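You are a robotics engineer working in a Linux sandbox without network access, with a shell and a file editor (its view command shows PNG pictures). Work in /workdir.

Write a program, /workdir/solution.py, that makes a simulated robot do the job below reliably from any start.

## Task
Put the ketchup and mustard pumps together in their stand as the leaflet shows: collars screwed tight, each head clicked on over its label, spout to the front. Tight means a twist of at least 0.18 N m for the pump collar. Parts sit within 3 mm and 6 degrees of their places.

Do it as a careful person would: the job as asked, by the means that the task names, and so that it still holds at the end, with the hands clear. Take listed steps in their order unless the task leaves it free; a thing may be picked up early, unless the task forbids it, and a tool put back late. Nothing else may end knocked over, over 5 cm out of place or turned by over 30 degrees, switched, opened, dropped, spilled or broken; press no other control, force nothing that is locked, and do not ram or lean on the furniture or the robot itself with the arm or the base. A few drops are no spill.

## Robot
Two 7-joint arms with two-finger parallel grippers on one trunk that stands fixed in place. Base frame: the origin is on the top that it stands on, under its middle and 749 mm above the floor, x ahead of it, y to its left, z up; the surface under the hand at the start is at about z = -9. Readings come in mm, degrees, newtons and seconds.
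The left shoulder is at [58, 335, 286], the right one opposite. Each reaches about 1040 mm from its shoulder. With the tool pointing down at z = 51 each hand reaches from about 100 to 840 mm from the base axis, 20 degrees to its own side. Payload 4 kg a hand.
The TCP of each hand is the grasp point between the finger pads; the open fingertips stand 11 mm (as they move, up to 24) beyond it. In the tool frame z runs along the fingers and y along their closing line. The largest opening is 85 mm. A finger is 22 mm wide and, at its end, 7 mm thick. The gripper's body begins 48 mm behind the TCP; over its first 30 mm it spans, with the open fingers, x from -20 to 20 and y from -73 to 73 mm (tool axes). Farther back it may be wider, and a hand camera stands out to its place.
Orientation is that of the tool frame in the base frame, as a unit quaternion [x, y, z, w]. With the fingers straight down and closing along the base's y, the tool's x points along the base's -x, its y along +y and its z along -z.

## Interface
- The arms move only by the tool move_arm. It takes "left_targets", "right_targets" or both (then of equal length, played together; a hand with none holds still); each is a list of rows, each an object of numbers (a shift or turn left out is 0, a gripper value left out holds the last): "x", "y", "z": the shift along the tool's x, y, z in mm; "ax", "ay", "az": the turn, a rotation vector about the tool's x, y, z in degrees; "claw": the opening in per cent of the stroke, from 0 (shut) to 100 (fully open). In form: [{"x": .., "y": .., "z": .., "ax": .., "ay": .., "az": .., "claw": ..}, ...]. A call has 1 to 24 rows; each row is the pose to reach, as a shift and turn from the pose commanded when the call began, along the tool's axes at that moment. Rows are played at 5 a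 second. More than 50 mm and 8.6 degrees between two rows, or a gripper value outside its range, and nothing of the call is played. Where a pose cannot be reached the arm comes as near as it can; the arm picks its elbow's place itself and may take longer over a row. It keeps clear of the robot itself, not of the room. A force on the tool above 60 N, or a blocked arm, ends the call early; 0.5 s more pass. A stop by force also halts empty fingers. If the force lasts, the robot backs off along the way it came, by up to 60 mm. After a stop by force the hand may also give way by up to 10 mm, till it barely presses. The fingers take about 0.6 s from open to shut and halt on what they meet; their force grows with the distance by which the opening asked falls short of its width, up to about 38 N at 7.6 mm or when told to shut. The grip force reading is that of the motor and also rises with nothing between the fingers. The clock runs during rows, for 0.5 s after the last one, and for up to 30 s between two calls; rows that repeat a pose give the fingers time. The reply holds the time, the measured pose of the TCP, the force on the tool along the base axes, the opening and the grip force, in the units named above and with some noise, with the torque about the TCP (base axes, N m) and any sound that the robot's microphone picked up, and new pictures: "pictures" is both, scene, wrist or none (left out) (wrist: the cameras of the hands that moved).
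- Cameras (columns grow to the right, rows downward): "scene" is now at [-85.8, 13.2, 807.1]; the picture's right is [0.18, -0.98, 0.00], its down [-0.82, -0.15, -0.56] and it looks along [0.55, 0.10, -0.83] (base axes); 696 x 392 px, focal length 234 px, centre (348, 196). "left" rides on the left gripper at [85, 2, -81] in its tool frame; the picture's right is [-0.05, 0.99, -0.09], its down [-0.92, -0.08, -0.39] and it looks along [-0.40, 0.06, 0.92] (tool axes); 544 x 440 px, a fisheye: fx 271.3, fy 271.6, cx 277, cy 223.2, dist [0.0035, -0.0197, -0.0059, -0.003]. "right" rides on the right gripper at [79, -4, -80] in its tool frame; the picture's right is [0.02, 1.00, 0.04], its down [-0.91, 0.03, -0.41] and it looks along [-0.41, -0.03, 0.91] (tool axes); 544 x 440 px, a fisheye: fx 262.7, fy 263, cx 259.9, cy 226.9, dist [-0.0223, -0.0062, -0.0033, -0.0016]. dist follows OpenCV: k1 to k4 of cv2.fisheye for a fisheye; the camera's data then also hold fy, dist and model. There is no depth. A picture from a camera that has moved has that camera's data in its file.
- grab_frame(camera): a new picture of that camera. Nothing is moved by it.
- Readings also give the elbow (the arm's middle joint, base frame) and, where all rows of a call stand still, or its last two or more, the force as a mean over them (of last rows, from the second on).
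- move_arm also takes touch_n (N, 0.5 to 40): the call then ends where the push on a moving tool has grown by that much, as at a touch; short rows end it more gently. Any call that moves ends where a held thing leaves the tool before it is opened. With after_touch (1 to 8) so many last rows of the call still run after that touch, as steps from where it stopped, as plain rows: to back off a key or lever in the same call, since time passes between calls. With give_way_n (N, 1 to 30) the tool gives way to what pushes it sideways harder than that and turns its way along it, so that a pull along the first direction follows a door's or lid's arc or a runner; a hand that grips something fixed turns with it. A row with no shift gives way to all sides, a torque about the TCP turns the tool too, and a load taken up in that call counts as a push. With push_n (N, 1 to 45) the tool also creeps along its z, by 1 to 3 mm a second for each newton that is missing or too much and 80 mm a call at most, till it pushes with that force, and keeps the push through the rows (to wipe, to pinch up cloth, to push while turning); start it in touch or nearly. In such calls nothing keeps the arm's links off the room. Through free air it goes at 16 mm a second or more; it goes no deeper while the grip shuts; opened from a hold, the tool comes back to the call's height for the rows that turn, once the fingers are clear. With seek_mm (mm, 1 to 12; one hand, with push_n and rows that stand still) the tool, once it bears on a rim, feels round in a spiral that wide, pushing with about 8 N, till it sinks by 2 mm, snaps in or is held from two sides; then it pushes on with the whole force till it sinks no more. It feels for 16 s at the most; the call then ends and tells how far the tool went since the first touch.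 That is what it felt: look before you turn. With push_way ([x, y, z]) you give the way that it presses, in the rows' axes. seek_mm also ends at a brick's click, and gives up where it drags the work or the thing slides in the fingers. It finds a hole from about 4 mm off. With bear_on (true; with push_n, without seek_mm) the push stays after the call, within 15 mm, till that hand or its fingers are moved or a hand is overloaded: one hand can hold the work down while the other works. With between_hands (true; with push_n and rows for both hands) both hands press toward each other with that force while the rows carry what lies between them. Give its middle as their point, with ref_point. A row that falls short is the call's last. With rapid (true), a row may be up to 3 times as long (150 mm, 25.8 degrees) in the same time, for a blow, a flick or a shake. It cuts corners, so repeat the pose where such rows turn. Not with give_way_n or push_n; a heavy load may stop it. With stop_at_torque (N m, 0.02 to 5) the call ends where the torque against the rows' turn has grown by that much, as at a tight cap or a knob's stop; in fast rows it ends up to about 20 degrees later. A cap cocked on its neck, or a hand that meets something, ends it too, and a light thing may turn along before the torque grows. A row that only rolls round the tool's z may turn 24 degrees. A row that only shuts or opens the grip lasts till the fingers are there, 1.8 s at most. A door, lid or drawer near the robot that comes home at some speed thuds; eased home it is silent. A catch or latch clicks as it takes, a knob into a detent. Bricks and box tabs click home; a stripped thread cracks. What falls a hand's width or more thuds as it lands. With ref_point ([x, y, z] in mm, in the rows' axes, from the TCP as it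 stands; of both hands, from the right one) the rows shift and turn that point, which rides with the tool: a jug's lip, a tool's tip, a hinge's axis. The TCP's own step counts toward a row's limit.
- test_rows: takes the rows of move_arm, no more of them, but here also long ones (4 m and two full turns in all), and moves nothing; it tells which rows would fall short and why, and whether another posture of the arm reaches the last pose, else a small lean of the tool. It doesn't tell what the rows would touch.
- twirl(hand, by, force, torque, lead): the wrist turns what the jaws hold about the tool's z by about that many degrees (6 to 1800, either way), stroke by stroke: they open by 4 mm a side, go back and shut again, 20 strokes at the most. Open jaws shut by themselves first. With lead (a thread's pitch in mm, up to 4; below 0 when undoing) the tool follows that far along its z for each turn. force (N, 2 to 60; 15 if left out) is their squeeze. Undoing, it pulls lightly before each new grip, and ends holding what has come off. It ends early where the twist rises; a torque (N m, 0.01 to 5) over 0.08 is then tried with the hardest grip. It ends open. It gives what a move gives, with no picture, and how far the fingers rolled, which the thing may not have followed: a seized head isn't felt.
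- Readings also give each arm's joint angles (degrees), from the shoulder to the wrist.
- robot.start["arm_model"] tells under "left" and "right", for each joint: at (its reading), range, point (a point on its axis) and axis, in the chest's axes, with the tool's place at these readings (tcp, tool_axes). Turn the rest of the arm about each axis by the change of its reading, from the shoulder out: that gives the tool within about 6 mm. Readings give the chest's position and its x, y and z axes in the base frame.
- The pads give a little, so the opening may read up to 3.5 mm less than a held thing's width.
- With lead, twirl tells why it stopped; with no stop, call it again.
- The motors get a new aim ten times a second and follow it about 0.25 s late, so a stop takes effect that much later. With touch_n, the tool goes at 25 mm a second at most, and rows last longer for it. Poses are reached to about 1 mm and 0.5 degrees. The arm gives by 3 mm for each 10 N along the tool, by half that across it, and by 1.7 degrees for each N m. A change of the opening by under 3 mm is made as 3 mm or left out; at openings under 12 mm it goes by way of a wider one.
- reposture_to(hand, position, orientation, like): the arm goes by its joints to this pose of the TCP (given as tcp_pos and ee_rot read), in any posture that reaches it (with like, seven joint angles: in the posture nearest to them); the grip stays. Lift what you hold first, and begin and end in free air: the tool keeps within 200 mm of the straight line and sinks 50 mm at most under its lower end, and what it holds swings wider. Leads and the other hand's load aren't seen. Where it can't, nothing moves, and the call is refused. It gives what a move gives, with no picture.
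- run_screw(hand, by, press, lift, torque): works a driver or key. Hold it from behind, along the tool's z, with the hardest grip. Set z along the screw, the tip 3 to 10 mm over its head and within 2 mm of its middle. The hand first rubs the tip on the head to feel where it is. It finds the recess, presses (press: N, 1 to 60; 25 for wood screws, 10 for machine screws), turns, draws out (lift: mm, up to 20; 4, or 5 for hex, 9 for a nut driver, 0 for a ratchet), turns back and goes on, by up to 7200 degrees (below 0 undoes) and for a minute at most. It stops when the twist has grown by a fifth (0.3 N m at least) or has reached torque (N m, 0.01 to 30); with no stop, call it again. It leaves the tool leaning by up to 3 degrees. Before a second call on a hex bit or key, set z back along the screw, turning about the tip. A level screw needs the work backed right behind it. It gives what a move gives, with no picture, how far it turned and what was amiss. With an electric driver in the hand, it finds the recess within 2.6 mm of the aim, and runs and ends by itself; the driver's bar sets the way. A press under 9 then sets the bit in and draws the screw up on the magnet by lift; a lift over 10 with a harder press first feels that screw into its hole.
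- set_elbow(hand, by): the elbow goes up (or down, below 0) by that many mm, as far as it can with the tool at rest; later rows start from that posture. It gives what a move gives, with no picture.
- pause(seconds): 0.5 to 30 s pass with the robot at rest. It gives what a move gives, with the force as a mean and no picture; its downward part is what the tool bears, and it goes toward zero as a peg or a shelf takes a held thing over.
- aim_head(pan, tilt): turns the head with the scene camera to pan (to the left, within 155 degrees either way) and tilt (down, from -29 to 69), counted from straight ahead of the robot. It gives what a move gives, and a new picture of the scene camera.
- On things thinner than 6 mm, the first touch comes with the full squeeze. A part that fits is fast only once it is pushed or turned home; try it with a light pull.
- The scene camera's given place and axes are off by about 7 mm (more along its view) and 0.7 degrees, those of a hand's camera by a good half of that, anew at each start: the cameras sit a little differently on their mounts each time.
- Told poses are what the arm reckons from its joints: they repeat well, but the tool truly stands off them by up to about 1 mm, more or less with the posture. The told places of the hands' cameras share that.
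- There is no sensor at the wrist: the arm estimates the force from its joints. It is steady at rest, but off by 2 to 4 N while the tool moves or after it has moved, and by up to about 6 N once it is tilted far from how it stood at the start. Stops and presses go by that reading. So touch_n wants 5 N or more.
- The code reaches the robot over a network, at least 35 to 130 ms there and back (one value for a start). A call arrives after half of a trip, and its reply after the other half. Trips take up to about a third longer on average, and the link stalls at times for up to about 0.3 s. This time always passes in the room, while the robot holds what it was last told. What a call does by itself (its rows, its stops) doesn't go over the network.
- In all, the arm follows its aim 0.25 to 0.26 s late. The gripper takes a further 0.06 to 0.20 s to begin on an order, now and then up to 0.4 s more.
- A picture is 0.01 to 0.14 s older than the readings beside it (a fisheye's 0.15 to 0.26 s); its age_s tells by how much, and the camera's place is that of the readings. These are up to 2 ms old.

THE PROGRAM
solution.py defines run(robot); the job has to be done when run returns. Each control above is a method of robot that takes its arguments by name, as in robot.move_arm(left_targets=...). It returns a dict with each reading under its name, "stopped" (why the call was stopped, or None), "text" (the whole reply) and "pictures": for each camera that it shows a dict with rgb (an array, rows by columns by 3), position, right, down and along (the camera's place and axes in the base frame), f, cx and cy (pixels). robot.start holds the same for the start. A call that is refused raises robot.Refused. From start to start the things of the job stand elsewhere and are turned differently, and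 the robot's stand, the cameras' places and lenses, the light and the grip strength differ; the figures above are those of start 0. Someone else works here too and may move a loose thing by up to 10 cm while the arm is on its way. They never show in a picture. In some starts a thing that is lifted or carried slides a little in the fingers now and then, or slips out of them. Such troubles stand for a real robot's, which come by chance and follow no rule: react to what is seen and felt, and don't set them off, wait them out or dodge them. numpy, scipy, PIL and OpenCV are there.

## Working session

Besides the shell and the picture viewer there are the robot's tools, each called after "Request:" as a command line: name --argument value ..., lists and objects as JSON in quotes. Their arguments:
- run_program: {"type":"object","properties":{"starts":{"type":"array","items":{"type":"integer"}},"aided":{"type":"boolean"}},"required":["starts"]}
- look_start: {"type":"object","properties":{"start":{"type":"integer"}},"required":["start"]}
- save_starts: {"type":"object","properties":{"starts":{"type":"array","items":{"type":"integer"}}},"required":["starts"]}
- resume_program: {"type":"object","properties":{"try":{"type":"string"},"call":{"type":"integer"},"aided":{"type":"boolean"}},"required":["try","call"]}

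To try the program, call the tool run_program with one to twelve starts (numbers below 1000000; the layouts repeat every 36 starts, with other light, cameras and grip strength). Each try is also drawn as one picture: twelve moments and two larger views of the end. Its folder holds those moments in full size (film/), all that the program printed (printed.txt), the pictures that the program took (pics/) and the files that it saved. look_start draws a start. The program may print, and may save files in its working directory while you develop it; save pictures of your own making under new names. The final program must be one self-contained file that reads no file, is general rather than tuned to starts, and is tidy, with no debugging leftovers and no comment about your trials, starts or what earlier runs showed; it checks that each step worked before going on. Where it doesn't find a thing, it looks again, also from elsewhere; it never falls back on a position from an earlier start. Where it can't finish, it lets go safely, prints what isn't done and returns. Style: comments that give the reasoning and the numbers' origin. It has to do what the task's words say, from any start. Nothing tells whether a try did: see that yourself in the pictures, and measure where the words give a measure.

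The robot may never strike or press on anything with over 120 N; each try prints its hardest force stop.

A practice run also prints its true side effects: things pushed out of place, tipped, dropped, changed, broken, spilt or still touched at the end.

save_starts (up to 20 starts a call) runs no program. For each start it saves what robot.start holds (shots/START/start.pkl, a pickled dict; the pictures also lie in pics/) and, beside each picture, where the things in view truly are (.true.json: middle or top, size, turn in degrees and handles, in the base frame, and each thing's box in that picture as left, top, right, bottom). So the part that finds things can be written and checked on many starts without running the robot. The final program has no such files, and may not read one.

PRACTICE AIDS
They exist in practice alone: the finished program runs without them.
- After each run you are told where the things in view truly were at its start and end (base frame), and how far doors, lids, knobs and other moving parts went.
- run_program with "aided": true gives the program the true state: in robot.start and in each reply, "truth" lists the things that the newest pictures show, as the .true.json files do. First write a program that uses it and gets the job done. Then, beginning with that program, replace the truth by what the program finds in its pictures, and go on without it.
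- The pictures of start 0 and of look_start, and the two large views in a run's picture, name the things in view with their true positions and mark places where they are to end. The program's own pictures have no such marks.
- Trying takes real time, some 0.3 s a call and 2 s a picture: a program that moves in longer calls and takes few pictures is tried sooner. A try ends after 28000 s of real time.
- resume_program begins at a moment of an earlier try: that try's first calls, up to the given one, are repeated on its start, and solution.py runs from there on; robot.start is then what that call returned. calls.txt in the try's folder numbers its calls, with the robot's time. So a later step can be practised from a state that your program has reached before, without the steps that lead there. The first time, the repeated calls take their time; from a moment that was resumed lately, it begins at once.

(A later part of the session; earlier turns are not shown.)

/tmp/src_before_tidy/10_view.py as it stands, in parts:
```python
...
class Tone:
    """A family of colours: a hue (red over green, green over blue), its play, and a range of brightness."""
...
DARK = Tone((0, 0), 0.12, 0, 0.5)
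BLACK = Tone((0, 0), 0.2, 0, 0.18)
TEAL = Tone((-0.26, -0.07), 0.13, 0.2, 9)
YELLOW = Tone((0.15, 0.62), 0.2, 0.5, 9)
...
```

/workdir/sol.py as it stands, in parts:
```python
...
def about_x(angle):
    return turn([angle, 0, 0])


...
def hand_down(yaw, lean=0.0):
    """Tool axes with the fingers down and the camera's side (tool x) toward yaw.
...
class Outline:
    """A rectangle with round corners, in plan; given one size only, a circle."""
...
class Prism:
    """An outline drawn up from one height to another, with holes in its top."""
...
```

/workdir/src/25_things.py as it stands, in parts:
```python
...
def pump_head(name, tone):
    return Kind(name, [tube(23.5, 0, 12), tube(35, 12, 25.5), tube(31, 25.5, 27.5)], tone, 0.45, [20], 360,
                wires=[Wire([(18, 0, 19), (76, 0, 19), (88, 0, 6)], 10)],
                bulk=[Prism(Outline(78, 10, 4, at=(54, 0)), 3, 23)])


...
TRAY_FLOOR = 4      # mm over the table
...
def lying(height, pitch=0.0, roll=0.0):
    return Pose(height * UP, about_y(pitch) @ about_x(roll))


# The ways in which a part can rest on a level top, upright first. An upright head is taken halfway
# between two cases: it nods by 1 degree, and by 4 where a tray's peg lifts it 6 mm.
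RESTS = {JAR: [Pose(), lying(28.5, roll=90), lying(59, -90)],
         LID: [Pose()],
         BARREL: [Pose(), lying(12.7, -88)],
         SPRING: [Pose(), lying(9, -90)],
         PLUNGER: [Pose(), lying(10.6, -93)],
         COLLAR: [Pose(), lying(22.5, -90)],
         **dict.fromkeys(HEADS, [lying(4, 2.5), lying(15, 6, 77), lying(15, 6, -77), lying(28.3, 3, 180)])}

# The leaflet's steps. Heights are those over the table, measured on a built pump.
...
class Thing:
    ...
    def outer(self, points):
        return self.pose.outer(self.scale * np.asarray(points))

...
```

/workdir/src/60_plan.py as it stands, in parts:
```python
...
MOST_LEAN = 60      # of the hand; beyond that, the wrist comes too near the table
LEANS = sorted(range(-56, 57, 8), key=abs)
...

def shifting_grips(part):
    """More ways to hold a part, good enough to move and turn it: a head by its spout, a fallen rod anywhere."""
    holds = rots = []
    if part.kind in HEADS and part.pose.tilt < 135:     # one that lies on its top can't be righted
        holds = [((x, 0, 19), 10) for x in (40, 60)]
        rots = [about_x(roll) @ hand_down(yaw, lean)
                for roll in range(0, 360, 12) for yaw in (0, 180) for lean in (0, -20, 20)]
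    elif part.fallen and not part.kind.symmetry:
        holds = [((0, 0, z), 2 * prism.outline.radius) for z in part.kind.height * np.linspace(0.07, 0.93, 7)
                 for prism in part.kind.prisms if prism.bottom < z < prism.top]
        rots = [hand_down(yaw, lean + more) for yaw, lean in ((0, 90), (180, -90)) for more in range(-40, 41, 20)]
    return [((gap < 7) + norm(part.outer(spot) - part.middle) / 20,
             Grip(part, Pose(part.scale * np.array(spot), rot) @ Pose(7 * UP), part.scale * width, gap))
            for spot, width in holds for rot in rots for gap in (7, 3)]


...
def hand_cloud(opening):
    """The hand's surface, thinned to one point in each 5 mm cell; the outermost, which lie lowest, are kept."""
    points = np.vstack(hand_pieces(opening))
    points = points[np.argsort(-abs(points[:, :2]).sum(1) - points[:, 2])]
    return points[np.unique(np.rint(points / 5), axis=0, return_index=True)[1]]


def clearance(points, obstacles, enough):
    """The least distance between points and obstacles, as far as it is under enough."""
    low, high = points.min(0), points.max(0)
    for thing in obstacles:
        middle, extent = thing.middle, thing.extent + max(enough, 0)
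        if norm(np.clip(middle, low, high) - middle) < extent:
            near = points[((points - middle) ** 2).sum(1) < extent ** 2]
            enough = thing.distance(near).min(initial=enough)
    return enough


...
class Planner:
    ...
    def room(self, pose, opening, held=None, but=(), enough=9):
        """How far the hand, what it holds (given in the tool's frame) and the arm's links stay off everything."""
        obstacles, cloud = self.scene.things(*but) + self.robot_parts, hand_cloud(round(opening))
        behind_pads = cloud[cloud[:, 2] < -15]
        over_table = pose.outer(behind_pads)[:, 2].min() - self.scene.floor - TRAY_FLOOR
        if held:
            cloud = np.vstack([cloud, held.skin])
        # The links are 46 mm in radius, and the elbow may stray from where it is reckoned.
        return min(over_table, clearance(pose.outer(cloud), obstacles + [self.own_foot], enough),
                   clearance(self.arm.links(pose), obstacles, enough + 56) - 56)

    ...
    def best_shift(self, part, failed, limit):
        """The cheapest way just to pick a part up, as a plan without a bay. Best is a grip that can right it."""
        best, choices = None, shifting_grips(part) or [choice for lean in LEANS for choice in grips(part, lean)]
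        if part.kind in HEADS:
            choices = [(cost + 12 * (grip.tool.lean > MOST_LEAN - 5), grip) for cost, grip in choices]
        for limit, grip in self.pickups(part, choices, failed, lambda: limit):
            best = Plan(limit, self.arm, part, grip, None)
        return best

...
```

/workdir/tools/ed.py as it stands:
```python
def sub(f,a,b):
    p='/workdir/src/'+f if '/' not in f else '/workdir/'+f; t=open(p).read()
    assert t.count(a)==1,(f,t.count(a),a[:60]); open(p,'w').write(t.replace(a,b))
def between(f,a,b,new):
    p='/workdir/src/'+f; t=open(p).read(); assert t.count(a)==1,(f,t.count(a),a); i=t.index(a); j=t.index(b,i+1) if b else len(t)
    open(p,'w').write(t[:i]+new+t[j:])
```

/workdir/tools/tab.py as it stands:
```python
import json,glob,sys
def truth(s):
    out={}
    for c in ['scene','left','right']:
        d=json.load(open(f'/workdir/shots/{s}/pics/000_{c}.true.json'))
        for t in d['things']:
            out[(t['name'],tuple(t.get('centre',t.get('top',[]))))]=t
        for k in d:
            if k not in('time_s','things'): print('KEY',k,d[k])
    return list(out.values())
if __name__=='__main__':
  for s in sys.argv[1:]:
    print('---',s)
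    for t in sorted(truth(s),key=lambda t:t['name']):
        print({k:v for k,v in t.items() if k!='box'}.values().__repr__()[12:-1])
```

Request:
run_program --starts '[20,21,22,23,24,25,26,27,28,29]' --aided false

```text
start 20: the program ran to its end; ended at 942 s after 685 calls; force stops 0; side effects: none; picture: runs/026_start20/film.png
truly, at the start (base frame, mm): sauce jar middle [524.0, -344.0, 38.0], turned -70.0 degrees; pump lid middle [486.0, -175.0, 8.0], turned 68.0 degrees; pump barrel middle [499.0, -55.0, 49.0], turned -137.0 degrees; pump spring middle [535.0, -117.0, 23.0], turned 84.0 degrees; pump plunger middle [576.0, -188.0, 41.0], turned 152.0 degrees; sauce jar middle [482.0, 415.0, 42.0], turned 90.0 degrees; pump lid middle [482.0, 321.0, 8.0], turned -95.0 degrees; pump barrel middle [468.0, 524.0, 49.0], turned 103.0 degrees; pump spring middle [616.0, 247.0, 20.0], turned -25.0 degrees; pump plunger middle [580.0, 377.0, 41.0], turned 56.0 degrees; pump collar middle [635.0, -189.0, 8.0], turned -31.0 degrees; ketchup pump head middle [610.0, -246.0, 13.0], turned 99.0 degrees; pump collar middle [633.0, 359.0, 8.0], turned -21.0 degrees; mustard pump head middle [605.0, 440.0, 13.0], turned 90.0 degrees; sauce pump leaflet middle [262.0, -107.0, 124.0], turned 88.0 degrees; sauce pump stand middle [485.0, 85.0, 20.0], turned 97.0 degrees
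truly, at the end (base frame, mm): sauce jar middle [491.0, 40.0, 45.0], turned -82.0 degrees; pump lid middle [491.0, 40.0, 97.0], turned 98.0 degrees; pump plunger middle [480.0, 132.0, 112.0], turned -169.0 degrees; sauce jar middle [480.0, 132.0, 45.0], turned 98.0 degrees; pump lid middle [479.0, 132.0, 97.0], turned -82.0 degrees; pump plunger middle [492.0, 40.0, 112.0], turned 7.0 degrees; pump collar middle [479.0, 132.0, 111.0], turned 168.0 degrees; ketchup pump head middle [527.0, 44.0, 161.0], turned 97.0 degrees; pump collar middle [491.0, 40.0, 111.0], turned 146.0 degrees; mustard pump head middle [515.0, 138.0, 161.0], turned 98.0 degrees; mustard pump tray middle [543.0, 377.0, 5.0], turned 90.0 degrees
Both pumps are put together.

start 21: the program ran to its end; ended at 1060 s after 701 calls; force stops 0; side effects: none; picture: runs/026_start21/film.png
truly, at the start (base frame, mm): sauce jar middle [615.0, -319.0, 45.0], turned -58.0 degrees; pump lid middle [573.0, -231.0, 10.0], turned -50.0 degrees; pump barrel middle [630.0, -89.0, 52.0], turned 18.0 degrees; pump spring middle [673.0, -263.0, 26.0], turned -50.0 degrees; pump plunger middle [673.0, -228.0, 44.0], turned 74.0 degrees; sauce jar middle [170.0, 183.0, 45.0], turned -53.0 degrees; pump lid middle [230.0, 102.0, 10.0], turned -94.0 degrees; pump barrel middle [285.0, 15.0, 52.0], turned -39.0 degrees; pump spring middle [199.0, 296.0, 22.0], turned -62.0 degrees; pump plunger middle [286.0, 198.0, 44.0], turned -110.0 degrees; pump collar middle [730.0, -214.0, 10.0], turned 138.0 degrees; ketchup pump head middle [771.0, -333.0, 6.0], turned 123.0 degrees; pump collar middle [349.0, 219.0, 10.0], turned 73.0 degrees; mustard pump head middle [268.0, 266.0, 15.0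], turned 127.0 degrees; sauce pump stand middle [398.0, -87.0, 22.0], turned 124.0 degrees; ketchup pump tray middle [642.0, -250.0, 7.0], turned 124.0 degrees
truly, at the end (base frame, mm): sauce jar middle [426.0, -126.0, 48.0], turned -55.0 degrees; pump lid middle [426.0, -126.0, 102.0], turned -55.0 degrees; pump plunger middle [372.0, -47.0, 119.0], turned 108.0 degrees; sauce jar middle [372.0, -47.0, 48.0], turned -56.0 degrees; pump lid middle [372.0, -47.0, 102.0], turned -55.0 degrees; pump barrel middle [372.0, -47.0, 67.0], turned -37.0 degrees; pump plunger middle [427.0, -126.0, 119.0], turned -134.0 degrees; pump collar middle [372.0, -47.0, 117.0], turned -120.0 degrees; ketchup pump head middle [459.0, -105.0, 168.0], turned 122.0 degrees; pump collar middle [426.0, -126.0, 117.0], turned 160.0 degrees; mustard pump head middle [403.0, -26.0, 169.0], turned 124.0 degrees; sauce pump leaflet middle [336.0, -467.0, 125.0], turned 146.0 degrees
Setback: the right arm can't go that way.
Both pumps are put together.

start 22: the program ran to its end; ended at 1085 s after 741 calls; force stops 0; side effects: none; picture: runs/026_start22/film.png
truly, at the start (base frame, mm): sauce jar middle [663.0, -355.0, 48.0], turned -43.0 degrees; pump lid middle [570.0, -303.0, 12.0], turned 148.0 degrees; pump barrel middle [628.0, -75.0, 55.0], turned -109.0 degrees; pump spring middle [522.0, -175.0, 24.0], turned -166.0 degrees; pump plunger middle [219.0, 152.0, 47.0], turned 40.0 degrees; sauce jar middle [41.0, 181.0, 44.0], turned -49.0 degrees; pump lid middle [254.0, 100.0, 12.0], turned 147.0 degrees; pump barrel middle [234.0, 353.0, 55.0], turned 9.0 degrees; pump spring middle [675.0, -245.0, 28.0], turned -83.0 degrees; pump plunger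 middle [304.0, 186.0, 47.0], turned -177.0 degrees; pump collar middle [707.0, -215.0, 12.0], turned 163.0 degrees; ketchup pump head middle [746.0, -254.0, 17.0], turned 152.0 degrees; pump collar middle [346.0, 214.0, 12.0], turned -176.0 degrees; mustard pump head middle [278.0, 253.0, 17.0], turned 133.0 degrees; sauce pump stand middle [403.0, -76.0, 24.0], turned 131.0 degrees; mustard pump tray middle [276.0, 159.0, 9.0], turned 133.0 degrees
truly, at the end (base frame, mm): sauce jar middle [371.0, -39.0, 51.0], turned -49.0 degrees; pump lid middle [436.0, -113.0, 106.0], turned 130.0 degrees; pump barrel middle [371.0, -40.0, 71.0], turned -96.0 degrees; pump plunger middle [371.0, -39.0, 123.0], turned 54.0 degrees; sauce jar middle [436.0, -113.0, 51.0], turned -50.0 degrees; pump lid middle [371.0, -39.0, 106.0], turned 131.0 degrees; pump barrel middle [435.0, -113.0, 71.0], turned -40.0 degrees; pump plunger middle [436.0, -112.0, 123.0], turned 165.0 degrees; pump collar middle [436.0, -113.0, 122.0], turned 121.0 degrees; ketchup pump head middle [465.0, -87.0, 174.0], turned 131.0 degrees; pump collar middle [371.0, -39.0, 122.0], turned 177.0 degrees; mustard pump head middle [401.0, -14.0, 174.0], turned 131.0 degrees; sauce pump leaflet middle [424.0, -525.0, 123.0], turned 138.0 degrees
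Setback: there is no clear way for the left arm.
Setback: the jar lay so that it has to be put down and gripped anew.
Both pumps are put together.

start 23: the program ran to its end; ended at 1030 s after 683 calls; force stops 0; side effects: none; picture: runs/026_start23/film.png
truly, at the start (base frame, mm): sauce jar middle [501.0, -324.0, 43.0], turned 90.0 degrees; pump lid middle [516.0, -227.0, 8.0], turned -110.0 degrees; pump barrel middle [656.0, -134.0, 50.0], turned -156.0 degrees; pump spring middle [639.0, -410.0, 20.0], turned 98.0 degrees; pump plunger middle [585.0, -284.0, 42.0], turned -152.0 degrees; sauce jar middle [456.0, 369.0, 43.0], turned -84.0 degrees; pump lid middle [480.0, 282.0, 8.0], turned 101.0 degrees; pump barrel middle [627.0, 196.0, 50.0], turned -105.0 degrees; pump spring middle [572.0, 160.0, 20.0], turned -52.0 degrees; pump plunger middle [562.0, 324.0, 42.0], turned 155.0 degrees; pump collar middle [676.0, -260.0, 8.0], turned -177.0 degrees; ketchup pump head middle [635.0, -336.0, 13.0], turned 93.0 degrees; pump collar middle [621.0, 345.0, 8.0], turned -67.0 degrees; mustard pump head middle [580.0, 391.0, 13.0], turned 96.0 degrees; sauce pump stand middle [498.0, -1.0, 20.0], turned 100.0 degrees; sauce pump leaflet middle [254.0, -212.0, 116.0], turned 97.0 degrees
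truly, at the end (base frame, mm): sauce jar middle [507.0, -47.0, 46.0], turned 100.0 degrees; pump lid middle [507.0, -47.0, 99.0], turned -80.0 degrees; pump plunger middle [491.0, 47.0, 115.0], turned -110.0 degrees; sauce jar middle [491.0, 46.0, 46.0], turned -80.0 degrees; pump lid middle [490.0, 46.0, 99.0], turned 100.0 degrees; pump plunger middle [508.0, -47.0, 115.0], turned 114.0 degrees; pump collar middle [490.0, 46.0, 114.0], turned 99.0 degrees; ketchup pump head middle [544.0, -41.0, 165.0], turned 99.0 degrees; pump collar middle [507.0, -47.0, 114.0], turned -95.0 degrees; mustard pump head middle [528.0, 52.0, 164.0], turned 99.0 degrees
Both pumps are put together.

start 24: the program ran to its end; ended at 1061 s after 678 calls; force stops 0; side effects: none; picture: runs/026_start24/film.png
truly, at the start (base frame, mm): sauce jar middle [597.0, -381.0, 46.0], turned -68.0 degrees; pump lid middle [584.0, -276.0, 10.0], turned -83.0 degrees; pump barrel middle [752.0, -279.0, 57.0], turned -82.0 degrees; pump spring middle [445.0, -225.0, 22.0], turned -64.0 degrees; pump plunger middle [684.0, -296.0, 45.0], turned -178.0 degrees; sauce jar middle [180.0, 159.0, 46.0], turned -47.0 degrees; pump lid middle [227.0, 89.0, 10.0], turned -40.0 degrees; pump barrel middle [406.0, 209.0, 53.0], turned 137.0 degrees; pump spring middle [166.0, 276.0, 22.0], turned -119.0 degrees; pump plunger middle [278.0, 205.0, 45.0], turned 74.0 degrees; pump collar middle [556.0, -134.0, 6.0], turned -79.0 degrees; ketchup pump head middle [731.0, -350.0, 15.0], turned 110.0 degrees; pump collar middle [351.0, 200.0, 10.0], turned -151.0 degrees; mustard pump head middle [272.0, 247.0, 15.0], turned 125.0 degrees; sauce pump leaflet middle [416.0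, -477.0, 118.0], turned 131.0 degrees; mustard pump tray middle [257.0, 154.0, 7.0], turned 125.0 degrees
truly, at the end (base frame, mm): sauce jar middle [372.0, -33.0, 49.0], turned -50.0 degrees; pump lid middle [435.0, -109.0, 105.0], turned -49.0 degrees; pump barrel middle [372.0, -31.0, 69.0], turned -41.0 degrees; pump plunger middle [372.0, -31.0, 121.0], turned -135.0 degrees; sauce jar middle [435.0, -109.0, 49.0], turned -50.0 degrees; pump lid middle [372.0, -32.0, 105.0], turned -50.0 degrees; pump plunger middle [436.0, -109.0, 121.0], turned 48.0 degrees; pump collar middle [372.0, -32.0, 120.0], turned -102.0 degrees; ketchup pump head middle [465.0, -85.0, 173.0], turned 129.0 degrees; pump collar middle [435.0, -109.0, 120.0], turned -145.0 degrees; mustard pump head middle [402.0, -7.0, 173.0], turned 130.0 degrees; sauce pump leaflet middle [416.0, -477.0, 118.0], turned 131.0 degrees
Both pumps are put together.

start 25: the program ran to its end; ended at 974 s after 685 calls; force stops 0; side effects: none; picture: runs/026_start25/film.png
truly, at the start (base frame, mm): sauce jar middle [471.0, -167.0, 53.0], turned -67.0 degrees; pump lid middle [416.0, -45.0, 17.0], turned 113.0 degrees; pump barrel middle [454.0, 45.0, 60.0], turned 30.0 degrees; pump spring middle [374.0, -188.0, 30.0], turned 25.0 degrees; pump plunger middle [517.0, -71.0, 52.0], turned 36.0 degrees; sauce jar middle [457.0, 579.0, 53.0], turned 75.0 degrees; pump lid middle [454.0, 495.0, 17.0], turned 77.0 degrees; pump barrel middle [641.0, 357.0, 60.0], turned -163.0 degrees; pump spring middle [366.0, 575.0, 30.0], turned 88.0 degrees; pump plunger middle [554.0, 506.0, 52.0], turned -178.0 degrees; pump collar middle [606.0, -61.0, 17.0], turned 111.0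 degrees; ketchup pump head middle [596.0, -123.0, 22.0], turned 113.0 degrees; pump collar middle [569.0, 355.0, 13.0], turned -65.0 degrees; mustard pump head middle [589.0, 570.0, 22.0], turned 82.0 degrees; sauce pump leaflet middle [197.0, -28.0, 128.0], turned 80.0 degrees; sauce pump stand middle [465.0, 187.0, 30.0], turned 88.0 degrees
truly, at the end (base frame, mm): sauce jar middle [464.0, 138.0, 56.0], turned -92.0 degrees; pump lid middle [463.0, 137.0, 112.0], turned 88.0 degrees; pump plunger middle [464.0, 137.0, 129.0], turned 63.0 degrees; sauce jar middle [467.0, 237.0, 56.0], turned 89.0 degrees; pump lid middle [468.0, 237.0, 112.0], turned 89.0 degrees; pump collar middle [468.0, 237.0, 128.0], turned -78.0 degrees; ketchup pump head middle [502.0, 136.0, 181.0], turned 87.0 degrees; pump collar middle [463.0, 137.0, 128.0], turned 21.0 degrees; mustard pump head middle [507.0, 235.0, 181.0], turned 87.0 degrees; mustard pump tray middle [514.0, 511.0, 14.0], turned 83.0 degrees
Both pumps are put together.

start 26: the program ran to its end; ended at 1004 s after 694 calls; force stops 0; side effects: none; picture: runs/026_start26/film.png
truly, at the start (base frame, mm): sauce jar middle [633.0, -325.0, 42.0], turned 132.0 degrees; pump lid middle [540.0, -265.0, 6.0], turned 99.0 degrees; pump barrel middle [595.0, -56.0, 48.0], turned -106.0 degrees; pump spring middle [504.0, -157.0, 19.0], turned -85.0 degrees; pump plunger middle [638.0, -216.0, 41.0], turned -55.0 degrees; sauce jar middle [124.0, 202.0, 42.0], turned -46.0 degrees; pump lid middle [185.0, 118.0, 6.0], turned -46.0 degrees; pump barrel middle [240.0, 8.0, 48.0], turned -157.0 degrees; pump spring middle [423.0, 166.0, 19.0], turned 149.0 degrees; pump plunger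 middle [245.0, 211.0, 41.0], turned 168.0 degrees; pump collar middle [657.0, -163.0, 6.0], turned -151.0 degrees; ketchup pump head middle [763.0, -339.0, 3.0], turned 61.0 degrees; pump collar middle [303.0, 241.0, 6.0], turned -85.0 degrees; mustard pump head middle [226.0, 278.0, 11.0], turned 128.0 degrees; sauce pump stand middle [390.0, -58.0, 19.0], turned 131.0 degrees; mustard pump tray middle [214.0, 188.0, 4.0], turned 127.0 degrees
truly, at the end (base frame, mm): sauce jar middle [359.0, -21.0, 44.0], turned 131.0 degrees; pump lid middle [422.0, -93.0, 98.0], turned 131.0 degrees; pump barrel middle [359.0, -20.0, 63.0], turned -95.0 degrees; pump spring middle [360.0, -20.0, 39.0], turned -69.0 degrees; pump plunger middle [422.0, -92.0, 114.0], turned -41.0 degrees; sauce jar middle [422.0, -94.0, 44.0], turned -49.0 degrees; pump lid middle [359.0, -21.0, 98.0], turned -49.0 degrees; pump barrel middle [422.0, -92.0, 63.0], turned -146.0 degrees; pump plunger middle [359.0, -20.0, 114.0], turned 132.0 degrees; pump collar middle [359.0, -21.0, 113.0], turned 95.0 degrees; ketchup pump head middle [450.0, -68.0, 164.0], turned 131.0 degrees; pump collar middle [422.0, -93.0, 113.0], turned 162.0 degrees; mustard pump head middle [387.0, 4.0, 164.0], turned 131.0 degrees; sauce pump leaflet middle [382.0, -447.0, 120.0], turned 148.0 degrees
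Both pumps are put together.

start 27: the program ran to its end; ended at 1306 s after 928 calls; force stops 0; side effects: none; picture: runs/026_start27/film.png
truly, at the start (base frame, mm): sauce jar middle [453.0, -215.0, 43.0], turned -79.0 degrees; pump lid middle [450.0, -88.0, 7.0], turned -84.0 degrees; pump barrel middle [586.0, -111.0, 54.0], turned 79.0 degrees; pump spring middle [458.0, -9.0, 20.0], turned 95.0 degrees; pump plunger middle [562.0, -147.0, 42.0], turned 132.0 degrees; sauce jar middle [502.0, 457.0, 43.0], turned -91.0 degrees; pump lid middle [508.0, 363.0, 7.0], turned -91.0 degrees; pump barrel middle [532.0, 561.0, 50.0], turned 166.0 degrees; pump spring middle [657.0, 274.0, 20.0], turned -145.0 degrees; pump plunger middle [612.0, 415.0, 42.0], turned -45.0 degrees; pump collar middle [592.0, -185.0, 7.0], turned 7.0 degrees; ketchup pump head middle [448.0, -311.0, 4.0], turned -65.0 degrees; pump collar middle [663.0, 410.0, 7.0], turned 12.0 degrees; mustard pump head middle [637.0, 481.0, 12.0], turned 91.0 degrees; sauce pump leaflet middle [215.0, -62.0, 119.0], turned 97.0 degrees; mustard pump tray middle [573.0, 414.0, 5.0], turned 91.0 degrees
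truly, at the end (base frame, mm): sauce jar middle [494.0, 85.0, 46.0], turned -94.0 degrees; pump lid middle [493.0, 85.0, 100.0], turned -94.0 degrees; pump plunger middle [494.0, 86.0, 117.0], turned 160.0 degrees; sauce jar middle [502.0, 182.0, 46.0], turned -94.0 degrees; pump lid middle [502.0, 182.0, 100.0], turned -93.0 degrees; pump plunger middle [503.0, 182.0, 117.0], turned -49.0 degrees; pump collar middle [502.0, 182.0, 115.0], turned -122.0 degrees; ketchup pump head middle [463.0, -366.0, 1.0], turned 97.0 degrees; pump collar middle [493.0, 85.0, 115.0], turned 180.0 degrees; mustard pump head middle [540.0, 179.0, 168.0], turned 86.0 degrees; mustard pump tray middle [573.0, 414.0, 5.0], turned 91.0 degrees
Setback: the lid is not where it should be.
Setback: the right arm did not get through: stopped in row 1 (right hand): the held thing left the tool; the commanded pose is now the measured one.
Setback: no ketchup head is in sight and in reach.
Setback: no ketchup head is in sight and in reach.
Setback: no ketchup head is in sight and in reach.
Setback: no ketchup head is in sight and in reach.
Setback: no ketchup head is in sight and in reach.
Setback: no ketchup head is in sight and in reach.
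Setback: no ketchup head is in sight and in reach.
Setback: no ketchup head is in sight and in reach.
Not done: building in the ketchup pump's head.

start 28: the program ran to its end; ended at 1013 s after 700 calls; force stops 0; side effects: none; picture: runs/026_start28/film.png
truly, at the start (base frame, mm): sauce jar middle [429.0, -172.0, 51.0], turned -98.0 degrees; pump lid middle [443.0, -71.0, 15.0], turned 43.0 degrees; pump barrel middle [669.0, -130.0, 57.0], turned -169.0 degrees; pump spring middle [393.0, 26.0, 27.0], turned -2.0 degrees; pump plunger middle [539.0, -129.0, 50.0], turned 15.0 degrees; sauce jar middle [508.0, 494.0, 51.0], turned -89.0 degrees; pump lid middle [509.0, 402.0, 15.0], turned -77.0 degrees; pump barrel middle [386.0, 405.0, 57.0], turned 95.0 degrees; pump spring middle [546.0, 583.0, 27.0], turned -68.0 degrees; pump plunger middle [599.0, 459.0, 50.0], turned -109.0 degrees; pump collar middle [631.0, 15.0, 11.0], turned 24.0 degrees; ketchup pump head middle [555.0, -198.0, 20.0], turned 82.0 degrees; pump collar middle [650.0, 433.0, 15.0], turned 127.0 degrees; mustard pump head middle [636.0, 504.0, 20.0], turned 91.0 degrees; mustard pump tray middle [573.0, 437.0, 12.0], turned 91.0 degrees; sauce pump leaflet middle [176.0, -53.0, 126.0], turned 94.0 degrees
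truly, at the end (base frame, mm): sauce jar middle [482.0, 134.0, 53.0], turned -96.0 degrees; pump lid middle [492.0, 230.0, 108.0], turned 85.0 degrees; sauce jar middle [492.0, 230.0, 53.0], turned -95.0 degrees; pump lid middle [482.0, 134.0, 108.0], turned -96.0 degrees; pump plunger middle [483.0, 133.0, 124.0], turned -146.0 degrees; pump collar middle [492.0, 230.0, 123.0], turned -105.0 degrees; ketchup pump head middle [520.0, 129.0, 175.0], turned 83.0 degrees; pump collar middle [482.0, 134.0, 123.0], turned -37.0 degrees; mustard pump head middle [531.0, 226.0, 174.0], turned 84.0 degrees; mustard pump tray middle [573.0, 437.0, 12.0], turned 91.0 degrees
Setback: the lid is not where it should be.
Both pumps are put together.

start 29: the program ran to its end; ended at 1121 s after 709 calls; force stops 0; side effects: none; picture: runs/026_start29/film.png
truly, at the start (base frame, mm): sauce jar middle [705.0, -360.0, 41.0], turned 141.0 degrees; pump lid middle [578.0, -164.0, 10.0], turned 120.0 degrees; pump barrel middle [813.0, -160.0, 52.0], turned -40.0 degrees; pump spring middle [650.0, -120.0, 26.0], turned -139.0 degrees; pump plunger middle [680.0, -142.0, 44.0], turned 143.0 degrees; sauce jar middle [154.0, 186.0, 45.0], turned 127.0 degrees; pump lid middle [232.0, 130.0, 10.0], turned -28.0 degrees; pump barrel middle [118.0, 269.0, 52.0], turned 53.0 degrees; pump spring middle [259.0, -9.0, 22.0], turned 22.0 degrees; pump plunger middle [266.0, 220.0, 44.0], turned 114.0 degrees; pump collar middle [734.0, -126.0, 10.0], turned -168.0 degrees; ketchup pump head middle [750.0, -259.0, 9.0], turned 23.0 degrees; pump collar middle [322.0, 243.0, 10.0], turned -133.0 degrees; mustard pump head middle [236.0, 283.0, 15.0],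 turned 136.0 degrees; sauce pump leaflet middle [427.0, -453.0, 123.0], turned 140.0 degrees; mustard pump tray middle [239.0, 192.0, 8.0], turned 136.0 degrees
truly, at the end (base frame, mm): sauce jar middle [377.0, -7.0, 48.0], turned 136.0 degrees; pump lid middle [445.0, -73.0, 102.0], turned 137.0 degrees; pump plunger middle [446.0, -72.0, 118.0], turned 163.0 degrees; sauce jar middle [446.0, -73.0, 48.0], turned 137.0 degrees; pump lid middle [378.0, -7.0, 102.0], turned -44.0 degrees; pump barrel middle [378.0, -7.0, 67.0], turned 99.0 degrees; pump plunger middle [378.0, -7.0, 118.0], turned 99.0 degrees; pump collar middle [445.0, -73.0, 117.0], turned 15.0 degrees; ketchup pump head middle [471.0, -45.0, 168.0], turned 137.0 degrees; pump collar middle [378.0, -7.0, 117.0], turned -10.0 degrees; mustard pump head middle [404.0, 20.0, 168.0], turned 136.0 degrees; sauce pump leaflet middle [427.0, -453.0, 123.0], turned 140.0 degrees
Setback: the collar is not where it should be.
Both pumps are put together.
```

```bash
cd /workdir && cp solution.py /workdir/solution_026.py; ls runs/026_start27 runs/026_start27/film | head -30; ls runs/026_start27/pics | grep png | tail -100 | tr '\n' ' '; head -3 runs/026_start27/calls.txt | cut -c1-300
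```

```text
runs/026_start27:
calls.txt
film
film.png
pics
printed.txt
solution.py

runs/026_start27/film:
00_0s.png
01_42s.png
02_81s.png
03_149s.png
04_214s.png
05_295s.png
06_370s.png
07_509s.png
08_752s.png
09_989s.png
10_1157s.png
11_1306s.png
615_right.png 618_right.png 623_right.png 634_right.png 637_right.png 642_right.png 645_right.png 659_right.png 662_right.png 665_right.png 668_right.png 676_left.png 679_left.png 690_left.png 693_left.png 708_left.png 711_left.png 717_left.png 727_left.png 730_left.png 733_left.png 736_left.png 739_left.png 742_left.png 745_left.png 748_left.png 751_left.png 754_left.png 757_left.png 760_left.png 764_left.png 767_left.png 770_left.png 773_left.png 776_left.png 779_left.png 782_left.png 785_left.png 788_left.png 791_left.png 794_left.png 797_left.png 800_left.png 803_left.png 806_left.png 812_right.png 815_right.png 818_right.png 821_right.png 824_right.png 827_right.png 830_right.png 833_right.png 836_right.png 839_right.png 842_right.png 845_right.png 848_right.png 851_right.png 854_right.png 858_right.png 861_right.png 864_right.png 867_right.png 870_right.png 873_right.png 876_right.png 879_right.png 882_right.png 885_right.png 890_left.png 893_left.png 896_left.png 899_left.png 902_left.png 905_left.png 908_left.png 911_left.png 915_left.png 918_left.png 921_left.png 924_left.png 927_left.png 932_right.png 935_right.png 938_right.png 941_right.png 944_right.png 947_right.png 950_right.png 953_right.png 956_right.png 959_right.png 962_right.png 965_right.png 968_right.png 972_right.png 975_right.png 978_right.png 981_right.png 1 0.1 s test_rows
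2 1.4 s move_arm
3 9.8 s reposture_to
```

View /workdir/runs/026_start27/film.png

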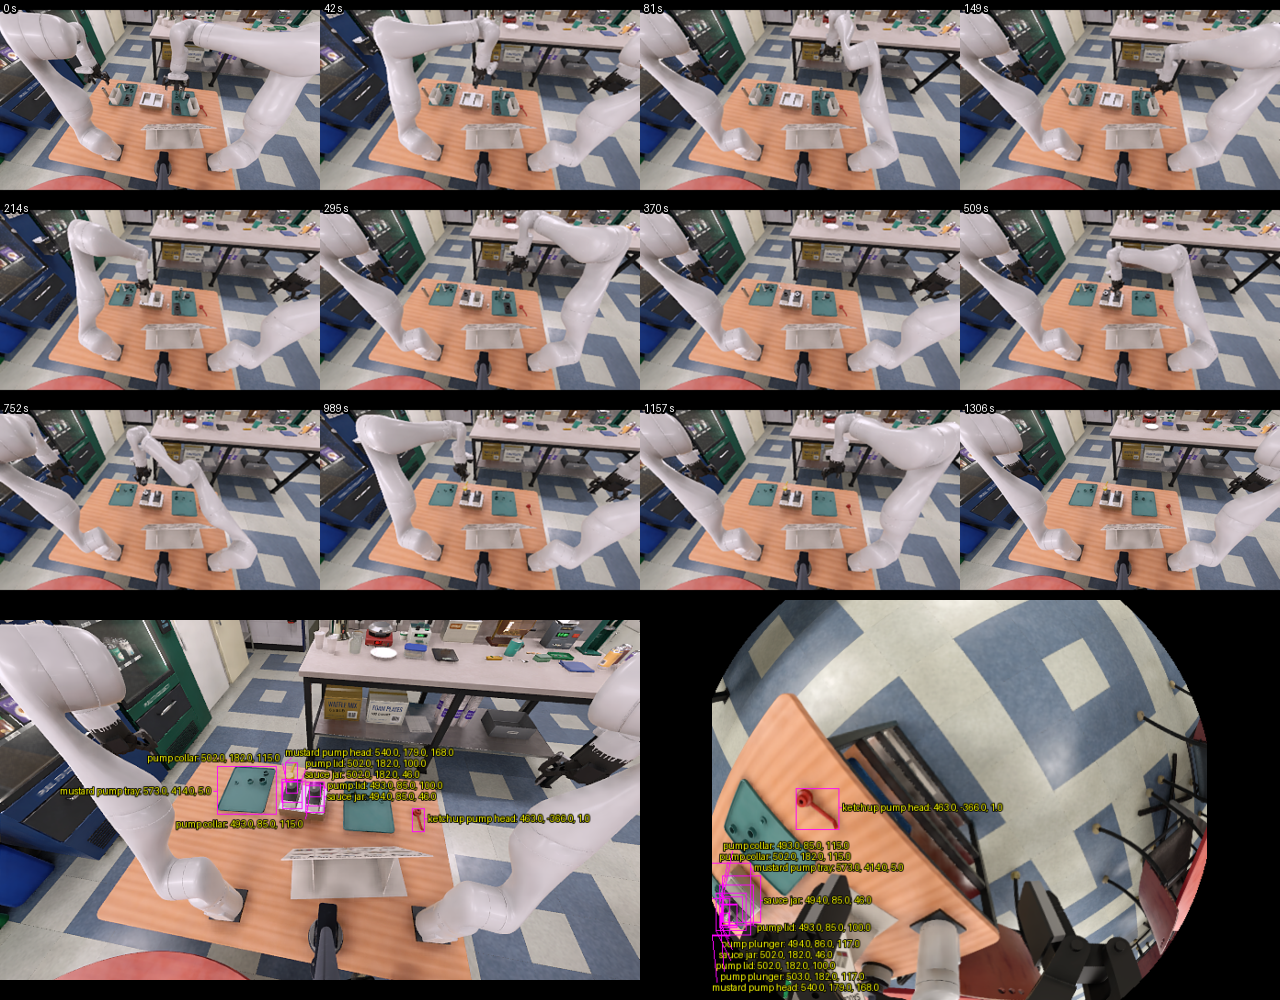

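```bash
cd /workdir && cat tools/mont.py | head -12; P=runs/026_start27/pics; python3 tools/mont.py /tmp/m.png 3 0.75 $P/642_right.png $P/645_right.png $P/659_right.png $P/662_right.png $P/665_right.png $P/668_right.png; cat tools/plantest.py | head -50
```

```text
import sys
from PIL import Image, ImageDraw
# mont.py out cols scale files...
out,cols,sc=sys.argv[1],int(sys.argv[2]),float(sys.argv[3]); fs=sys.argv[4:]
ims=[Image.open(f).convert('RGB') for f in fs]
w=int(max(i.width for i in ims)*sc); h=int(max(i.height for i in ims)*sc)
W=Image.new('RGB',(w*cols,h*((len(ims)+cols-1)//cols)))
for k,(i,f) in enumerate(zip(ims,fs)):
    i=i.resize((int(i.width*sc),int(i.height*sc)),Image.LANCZOS); ImageDraw.Draw(i).text((2,2),f.split('/')[-1],fill=(255,255,0))
    W.paste(i,((k%cols)*w,(k//cols)*h))
W.save(out)
import sys; sys.path.insert(0,'/workdir/tools')
from data import *
from tab import truth
from multiprocessing import Pool
cv2.setNumThreads(1)
def setup(s):
    tt={(k['name'],tuple(k['centre'])):k for k in truth(s)}
    for f in glob.glob('runs/*/survey.pkl'):
        if int(f.split('start')[1].split('/')[0])%36==s: tt.update({(k['name'],tuple(k['centre'])):k for k in pickle.load(open(f,'rb'))['truth']}); break
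    tt=list(tt.values()); sc=np.mean([k['size'][2]/120 for k in tt if 'barrel' in k['name']])
    T=[Thing(KINDS[kindof(k['name'])],tpose(k,sc),sc) for k in tt if kindof(k['name']) in KINDS]
    class R: start=pickle.load(open(f'shots/{s}/start.pkl','rb'))
    J=Job(R); S=J.scene; S.loose=[t for t in T if t.kind is not STAND]
    if len(S.loose)==len(T): return None
    S.stand=[t for t in T if t.kind is STAND][0]; S.bays=dict(zip(HEADS,BAYS)); S.pumps={h:[] for h in HEADS}
    for t in tt:
        if 'tray' in t['name']:
            S.trays.append(Thing(TRAY,Pose(t['centre'],about_z(t['yaw']-90)).at_height(S.floor),sc))
            for k,q in zip(SOCKETS.values(),((39.5,64,4),(39.5,0,4),(100,64,4))): S.sockets.append(Thing(k,Pose(tpose(t,sc).outer(sc*np.array(q)*[1,1 if 'ketc' in t['name'] else -1,1])),sc))
        if 'leaflet' in t['name']:
            F=Pose(t['centre'],about_z(t['yaw']-90)).at_height(S.floor); S.find_leaflet(F.outer([(t['size'][1]/2-z/2,y,z) for y in np.linspace(-175,175,20) for z in range(30,200,20)]))
    return J
def attempt(J,part):
    S=J.scene; out=''; keep=list(S.loose)
    for hop in range(4):
        pl=J.plans([part])
        if pl: out+='%.0f'%min(p.cost for p in pl); break
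        sh=[p for P in J.planners.values() if (p:=P.best_shift(part,[],60))]
        if not sh: out+='NOGRIP'; break
        p=min(sh,key=lambda p:p.cost); J.arm=p.arm; S.loose.remove(part); held=part.at(p.grip.tool.inverse())
        opts=list(J.planner.put_downs(held,p.grip))
        if not opts: out+='NOPUT'; break
        part=next((o for o in opts if J.plans([o[0]])),opts[0])[0]; S.loose.append(part); out+='s%.0f>'%p.cost
    S.loose[:]=keep; return out
def one(s):
    J=setup(s)
    if not J: return f'{s} no stand'
    S=J.scene; out=f'{s}:'; t0=time.time(); rng=np.random.default_rng(s+SEED); worst=0
    for step in STEPS:
        for n in range(2):
            try: best=J.choose()
            except Trouble as e: return out+' '+str(e)
            part=best.part; S.loose.remove(part)
            if best.cost>3: out+=f' [{part.kind.name[:4]} c{best.cost:.0f}]'
            if any(k in part.kind.name for k in KS):
                for _ in range(100):
                    rest=RESTS[part.kind][1+rng.integers(len(RESTS[part.kind])-1)]; yaw=rng.uniform(0,360)
                    f=S.resting(part.kind,rest,Pose([*(part.pose.pos[:2]+rng.normal(size=2)*25),S.floor],about_z(yaw)))
                    if any(TRAY.prisms[0].outline.distance(t.inner(f.middle))<0 for t in S.trays): f.pose=f.pose.shifted(4*UP)
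                    sk=np.vstack([f.skin,f.outer(np.linspace(0,f.kind.height,12)[:,None]*UP)])
```

View /tmp/m.png

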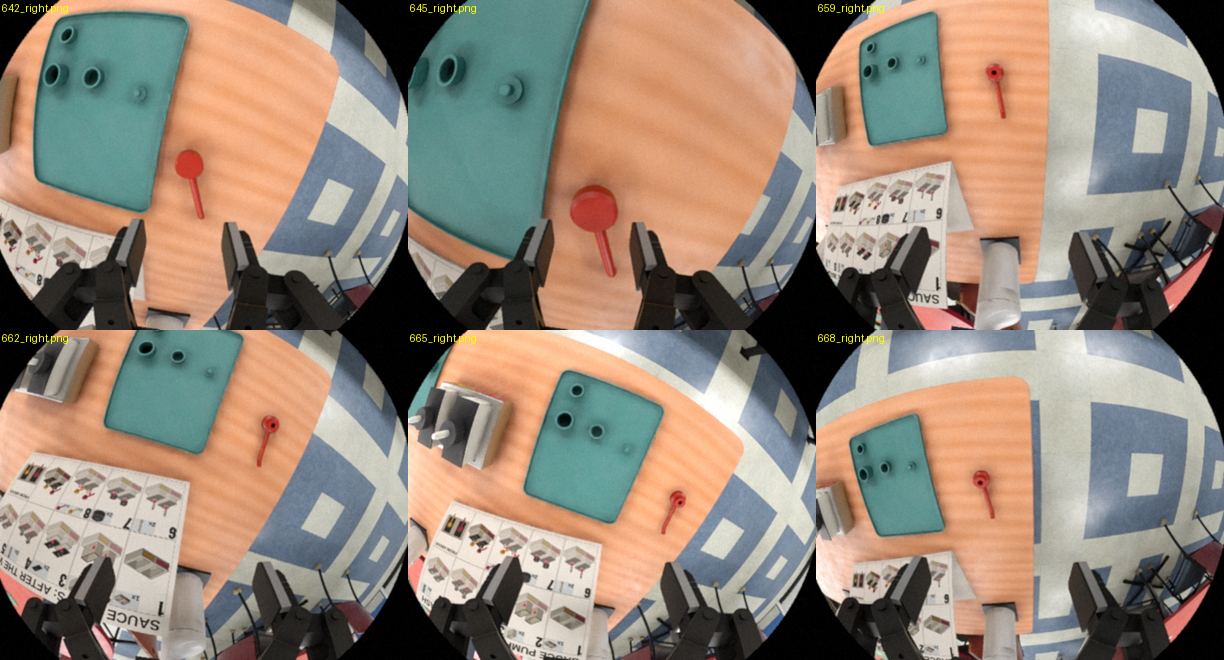

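```bash
cd /workdir && cat > /tmp/e3.py <<'E'
import sys; sys.path.insert(0,'/workdir/tools')
from ed import *
sub('10_view.py','BLACK = Tone((0, 0), 0.2, 0, 0.18)\n','')
f='25_things.py'
sub(f,'''bulk=[Prism(Outline(78, 10, 4, at=(54, 0)), 3, 23)])''','''bulk=[Prism(Outline(36, 10, at=(33, 0)), 12, 23), Prism(Outline(48, 10, 4, at=(69, 0)), 3, 23)])''')
sub(f,'''# between two cases: it nods by 1 degree, and by 4 where a tray's peg lifts it 6 mm.
''','''# between two cases: it nods by 1 degree, and by 4 where a tray's peg lifts it 6 mm. On its side
# it lies on its hub's edge or on its rim alone.
''')
sub(f,'''[lying(4, 2.5), lying(15, 6, 77), lying(15, 6, -77), lying(28.3, 3, 180)])}''','''[lying(4, 2.5), lying(15, 6, 77), lying(15, 6, -77),
                                 lying(18, 6, 92), lying(18, 6, -92), lying(28.3, 3, 180)])}''')
f='60_plan.py'
between(f,'def shifting_grips(part):','    elif part.fallen and not part.kind.symmetry:','''def shifting_grips(part):
    """More ways to hold a part, good enough to move and turn it: a head by hub or spout, a fallen rod anywhere.

    Between taking and putting down the hand can swing by some 100 degrees. So a head that lies on
    its top is first laid on its side, and is stood up from there.
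    """
    holds = rots = []
    if part.kind in HEADS and part.pose.tilt > 135:
        holds = [((0, 0, z), 23.5) for z in (-2.5, -4)]     # a pad's corner goes 13 deeper; the hub is 12 long
        rots = [about_x(180) @ hand_down(yaw + off, lean) for yaw in (90, 270) for off in (0, -20, 20) for lean in LEANS]
    elif part.kind in HEADS:
        holds = [((x, 0, 19), 10) for x in (40, 60)]
        rots = [about_x(roll) @ hand_down(yaw, lean)
                for roll in range(0, 360, 12) for yaw in (0, 180) for lean in (0, -20, 20)]
''')
sub(f,'''def clearance(points, obstacles, enough):''','''def height_of_hand(pose, opening):
    """How low the hand comes behind its pads; they alone may touch the table."""
    cloud = hand_cloud(round(opening))
    return pose.outer(cloud[cloud[:, 2] < -15])[:, 2].min()


def least_tilt(part, grip):
    """How near to upright a part can be put down with a grip, the hand 10 mm clear of the table."""
    for rest in RESTS[part.kind]:
        tool = rest @ grip.tool
        if tool.lean < MOST_LEAN - 5 and height_of_hand(tool, grip.opening) > 10:
            return rest.tilt
    return part.pose.tilt


def clearance(points, obstacles, enough):''')
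sub(f,'''        behind_pads = cloud[cloud[:, 2] < -15]
        over_table = pose.outer(behind_pads)[:, 2].min() - self.scene.floor - TRAY_FLOOR
''','''        over_table = height_of_hand(pose, opening) - self.scene.floor - TRAY_FLOOR
''')
sub(f,'''(cost + 12 * (grip.tool.lean > MOST_LEAN - 5), grip)''','''(cost + least_tilt(part, grip) / 5, grip)''')
E
python3 /tmp/e3.py && tools/build.sh && sed -n 50,70p tools/plantest.py
```

```text
                    sk=np.vstack([f.skin,f.outer(np.linspace(0,f.kind.height,12)[:,None]*UP)])
                    if all(o.distance(sk).min()>0 and f.distance(o.skin).min()>0 for o in S.things(*S.trays)): break
                S.loose.append(f); t1=time.time(); out+=f' {part.kind.name.split()[-1][:2]}{RESTS[part.kind].index(rest)}:'+attempt(J,f); S.loose.remove(f); worst=max(worst,time.time()-t1)
            S.pumps[best.bay].append(part.at(S.seat(part.kind,best.bay)))
    return out+' %.0fs worst %.0f'%(time.time()-t0,worst)
if __name__=='__main__':
    KS=sys.argv[1].split(','); SEED=int(sys.argv[2]) if sys.argv[2:] else 0
    with Pool(2) as p:
        for o in p.imap(one,range(20)): print(o,flush=True)
```

```bash
cd /workdir && sed -i 's/rest=RESTS\[part.kind\]\[1+rng.integers(len(RESTS\[part.kind\])-1)\];/rest=RESTS[part.kind][int(sys.argv[3]) if sys.argv[3:] else 1+rng.integers(len(RESTS[part.kind])-1)];/; s/out+=.s%.0f>.%p.cost/out+="s%.0f(%.0f)>"%(p.cost,part.pose.tilt)/' tools/plantest.py && timeout 570 python3 tools/plantest.py head 0 5 2>&1 | head -24
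```

```text
0: he5:s23(92)>NOGRIP he5:s23(92)>s31(77)>s14(2)>1 9s worst 2
1: he5:NOGRIP [ketc c3] he5:s29(92)>s30(77)>s14(2)>2 11s worst 2
2: [must c4] he5:s23(92)>s31(77)>s14(2)>4 he5:s23(92)>s30(77)>s14(2)>1 8s worst 2
3: [jar c5] he5:s23(92)>s30(77)>s14(2)>0 he5:s23(92)>s30(77)>s14(2)>4 14s worst 2
4: he5:s23(92)>s30(77)>s14(2)>0 he5:s23(92)>s31(77)>s14(2)>0 7s worst 2
5: [barr c3] [spri c3] he5:s23(92)>s30(77)>s14(2)>2 [ketc c8] he5:s23(92)>s31(77)>s14(2)>1 29s worst 2
6: he5:s23(92)>NOGRIP he5:s23(92)>s30(77)>s14(2)>1 5s worst 2
7: he5:s23(92)>NOGRIP [ketc c5] he5:s23(92)>s30(77)>s14(2)>1 32s worst 2
8: [jar c8] [coll c6] he5:s23(92)>s30(77)>NOGRIP he5:s23(92)>s30(77)>s14(2)>0 19s worst 2
9: he5:s23(92)>s30(77)>s14(2)>2 he5:s23(92)>s30(77)>s14(2)>1 11s worst 2
10: [jar c6] [coll c3] he5:s23(92)>s31(77)>s14(2)>0 he5:s23(92)>s30(77)>s14(2)>1 11s worst 2
11: [must c4] he5:s23(92)>s31(77)>s14(2)>0 he5:s23(92)>s30(77)>s15(2)>1 10s worst 2
12: he5:s23(92)>s31(77)>s14(2)>0 he5:s25(92)>s30(77)>s14(2)>0 17s worst 2
13: he5:s23(92)>s31(77)>s14(2)>1 he5:s23(92)>s30(77)>s14(2)>3 8s worst 2
14: he5:s23(92)>s30(77)>s14(2)>1 he5:s24(92)>s31(77)>s14(2)>1 7s worst 2
15: he5:s23(92)>s30(77)>s14(2)>4 he5:s23(92)>s31(77)>s14(2)>0 8s worst 2
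16: [jar c4] [barr c3] he5:s23(92)>NOGRIP he5:s23(92)>NOGRIP 14s worst 1
17: he5:s23(92)>s36(77)>s14(2)>2 he5:s23(92)>s31(77)>s14(2)>1 8s worst 3
18 no stand
19: he5:s23(92)>s31(77)>s14(2)>3 he5:s23(92)>s36(77)>s14(2)>3 21s worst 2
```

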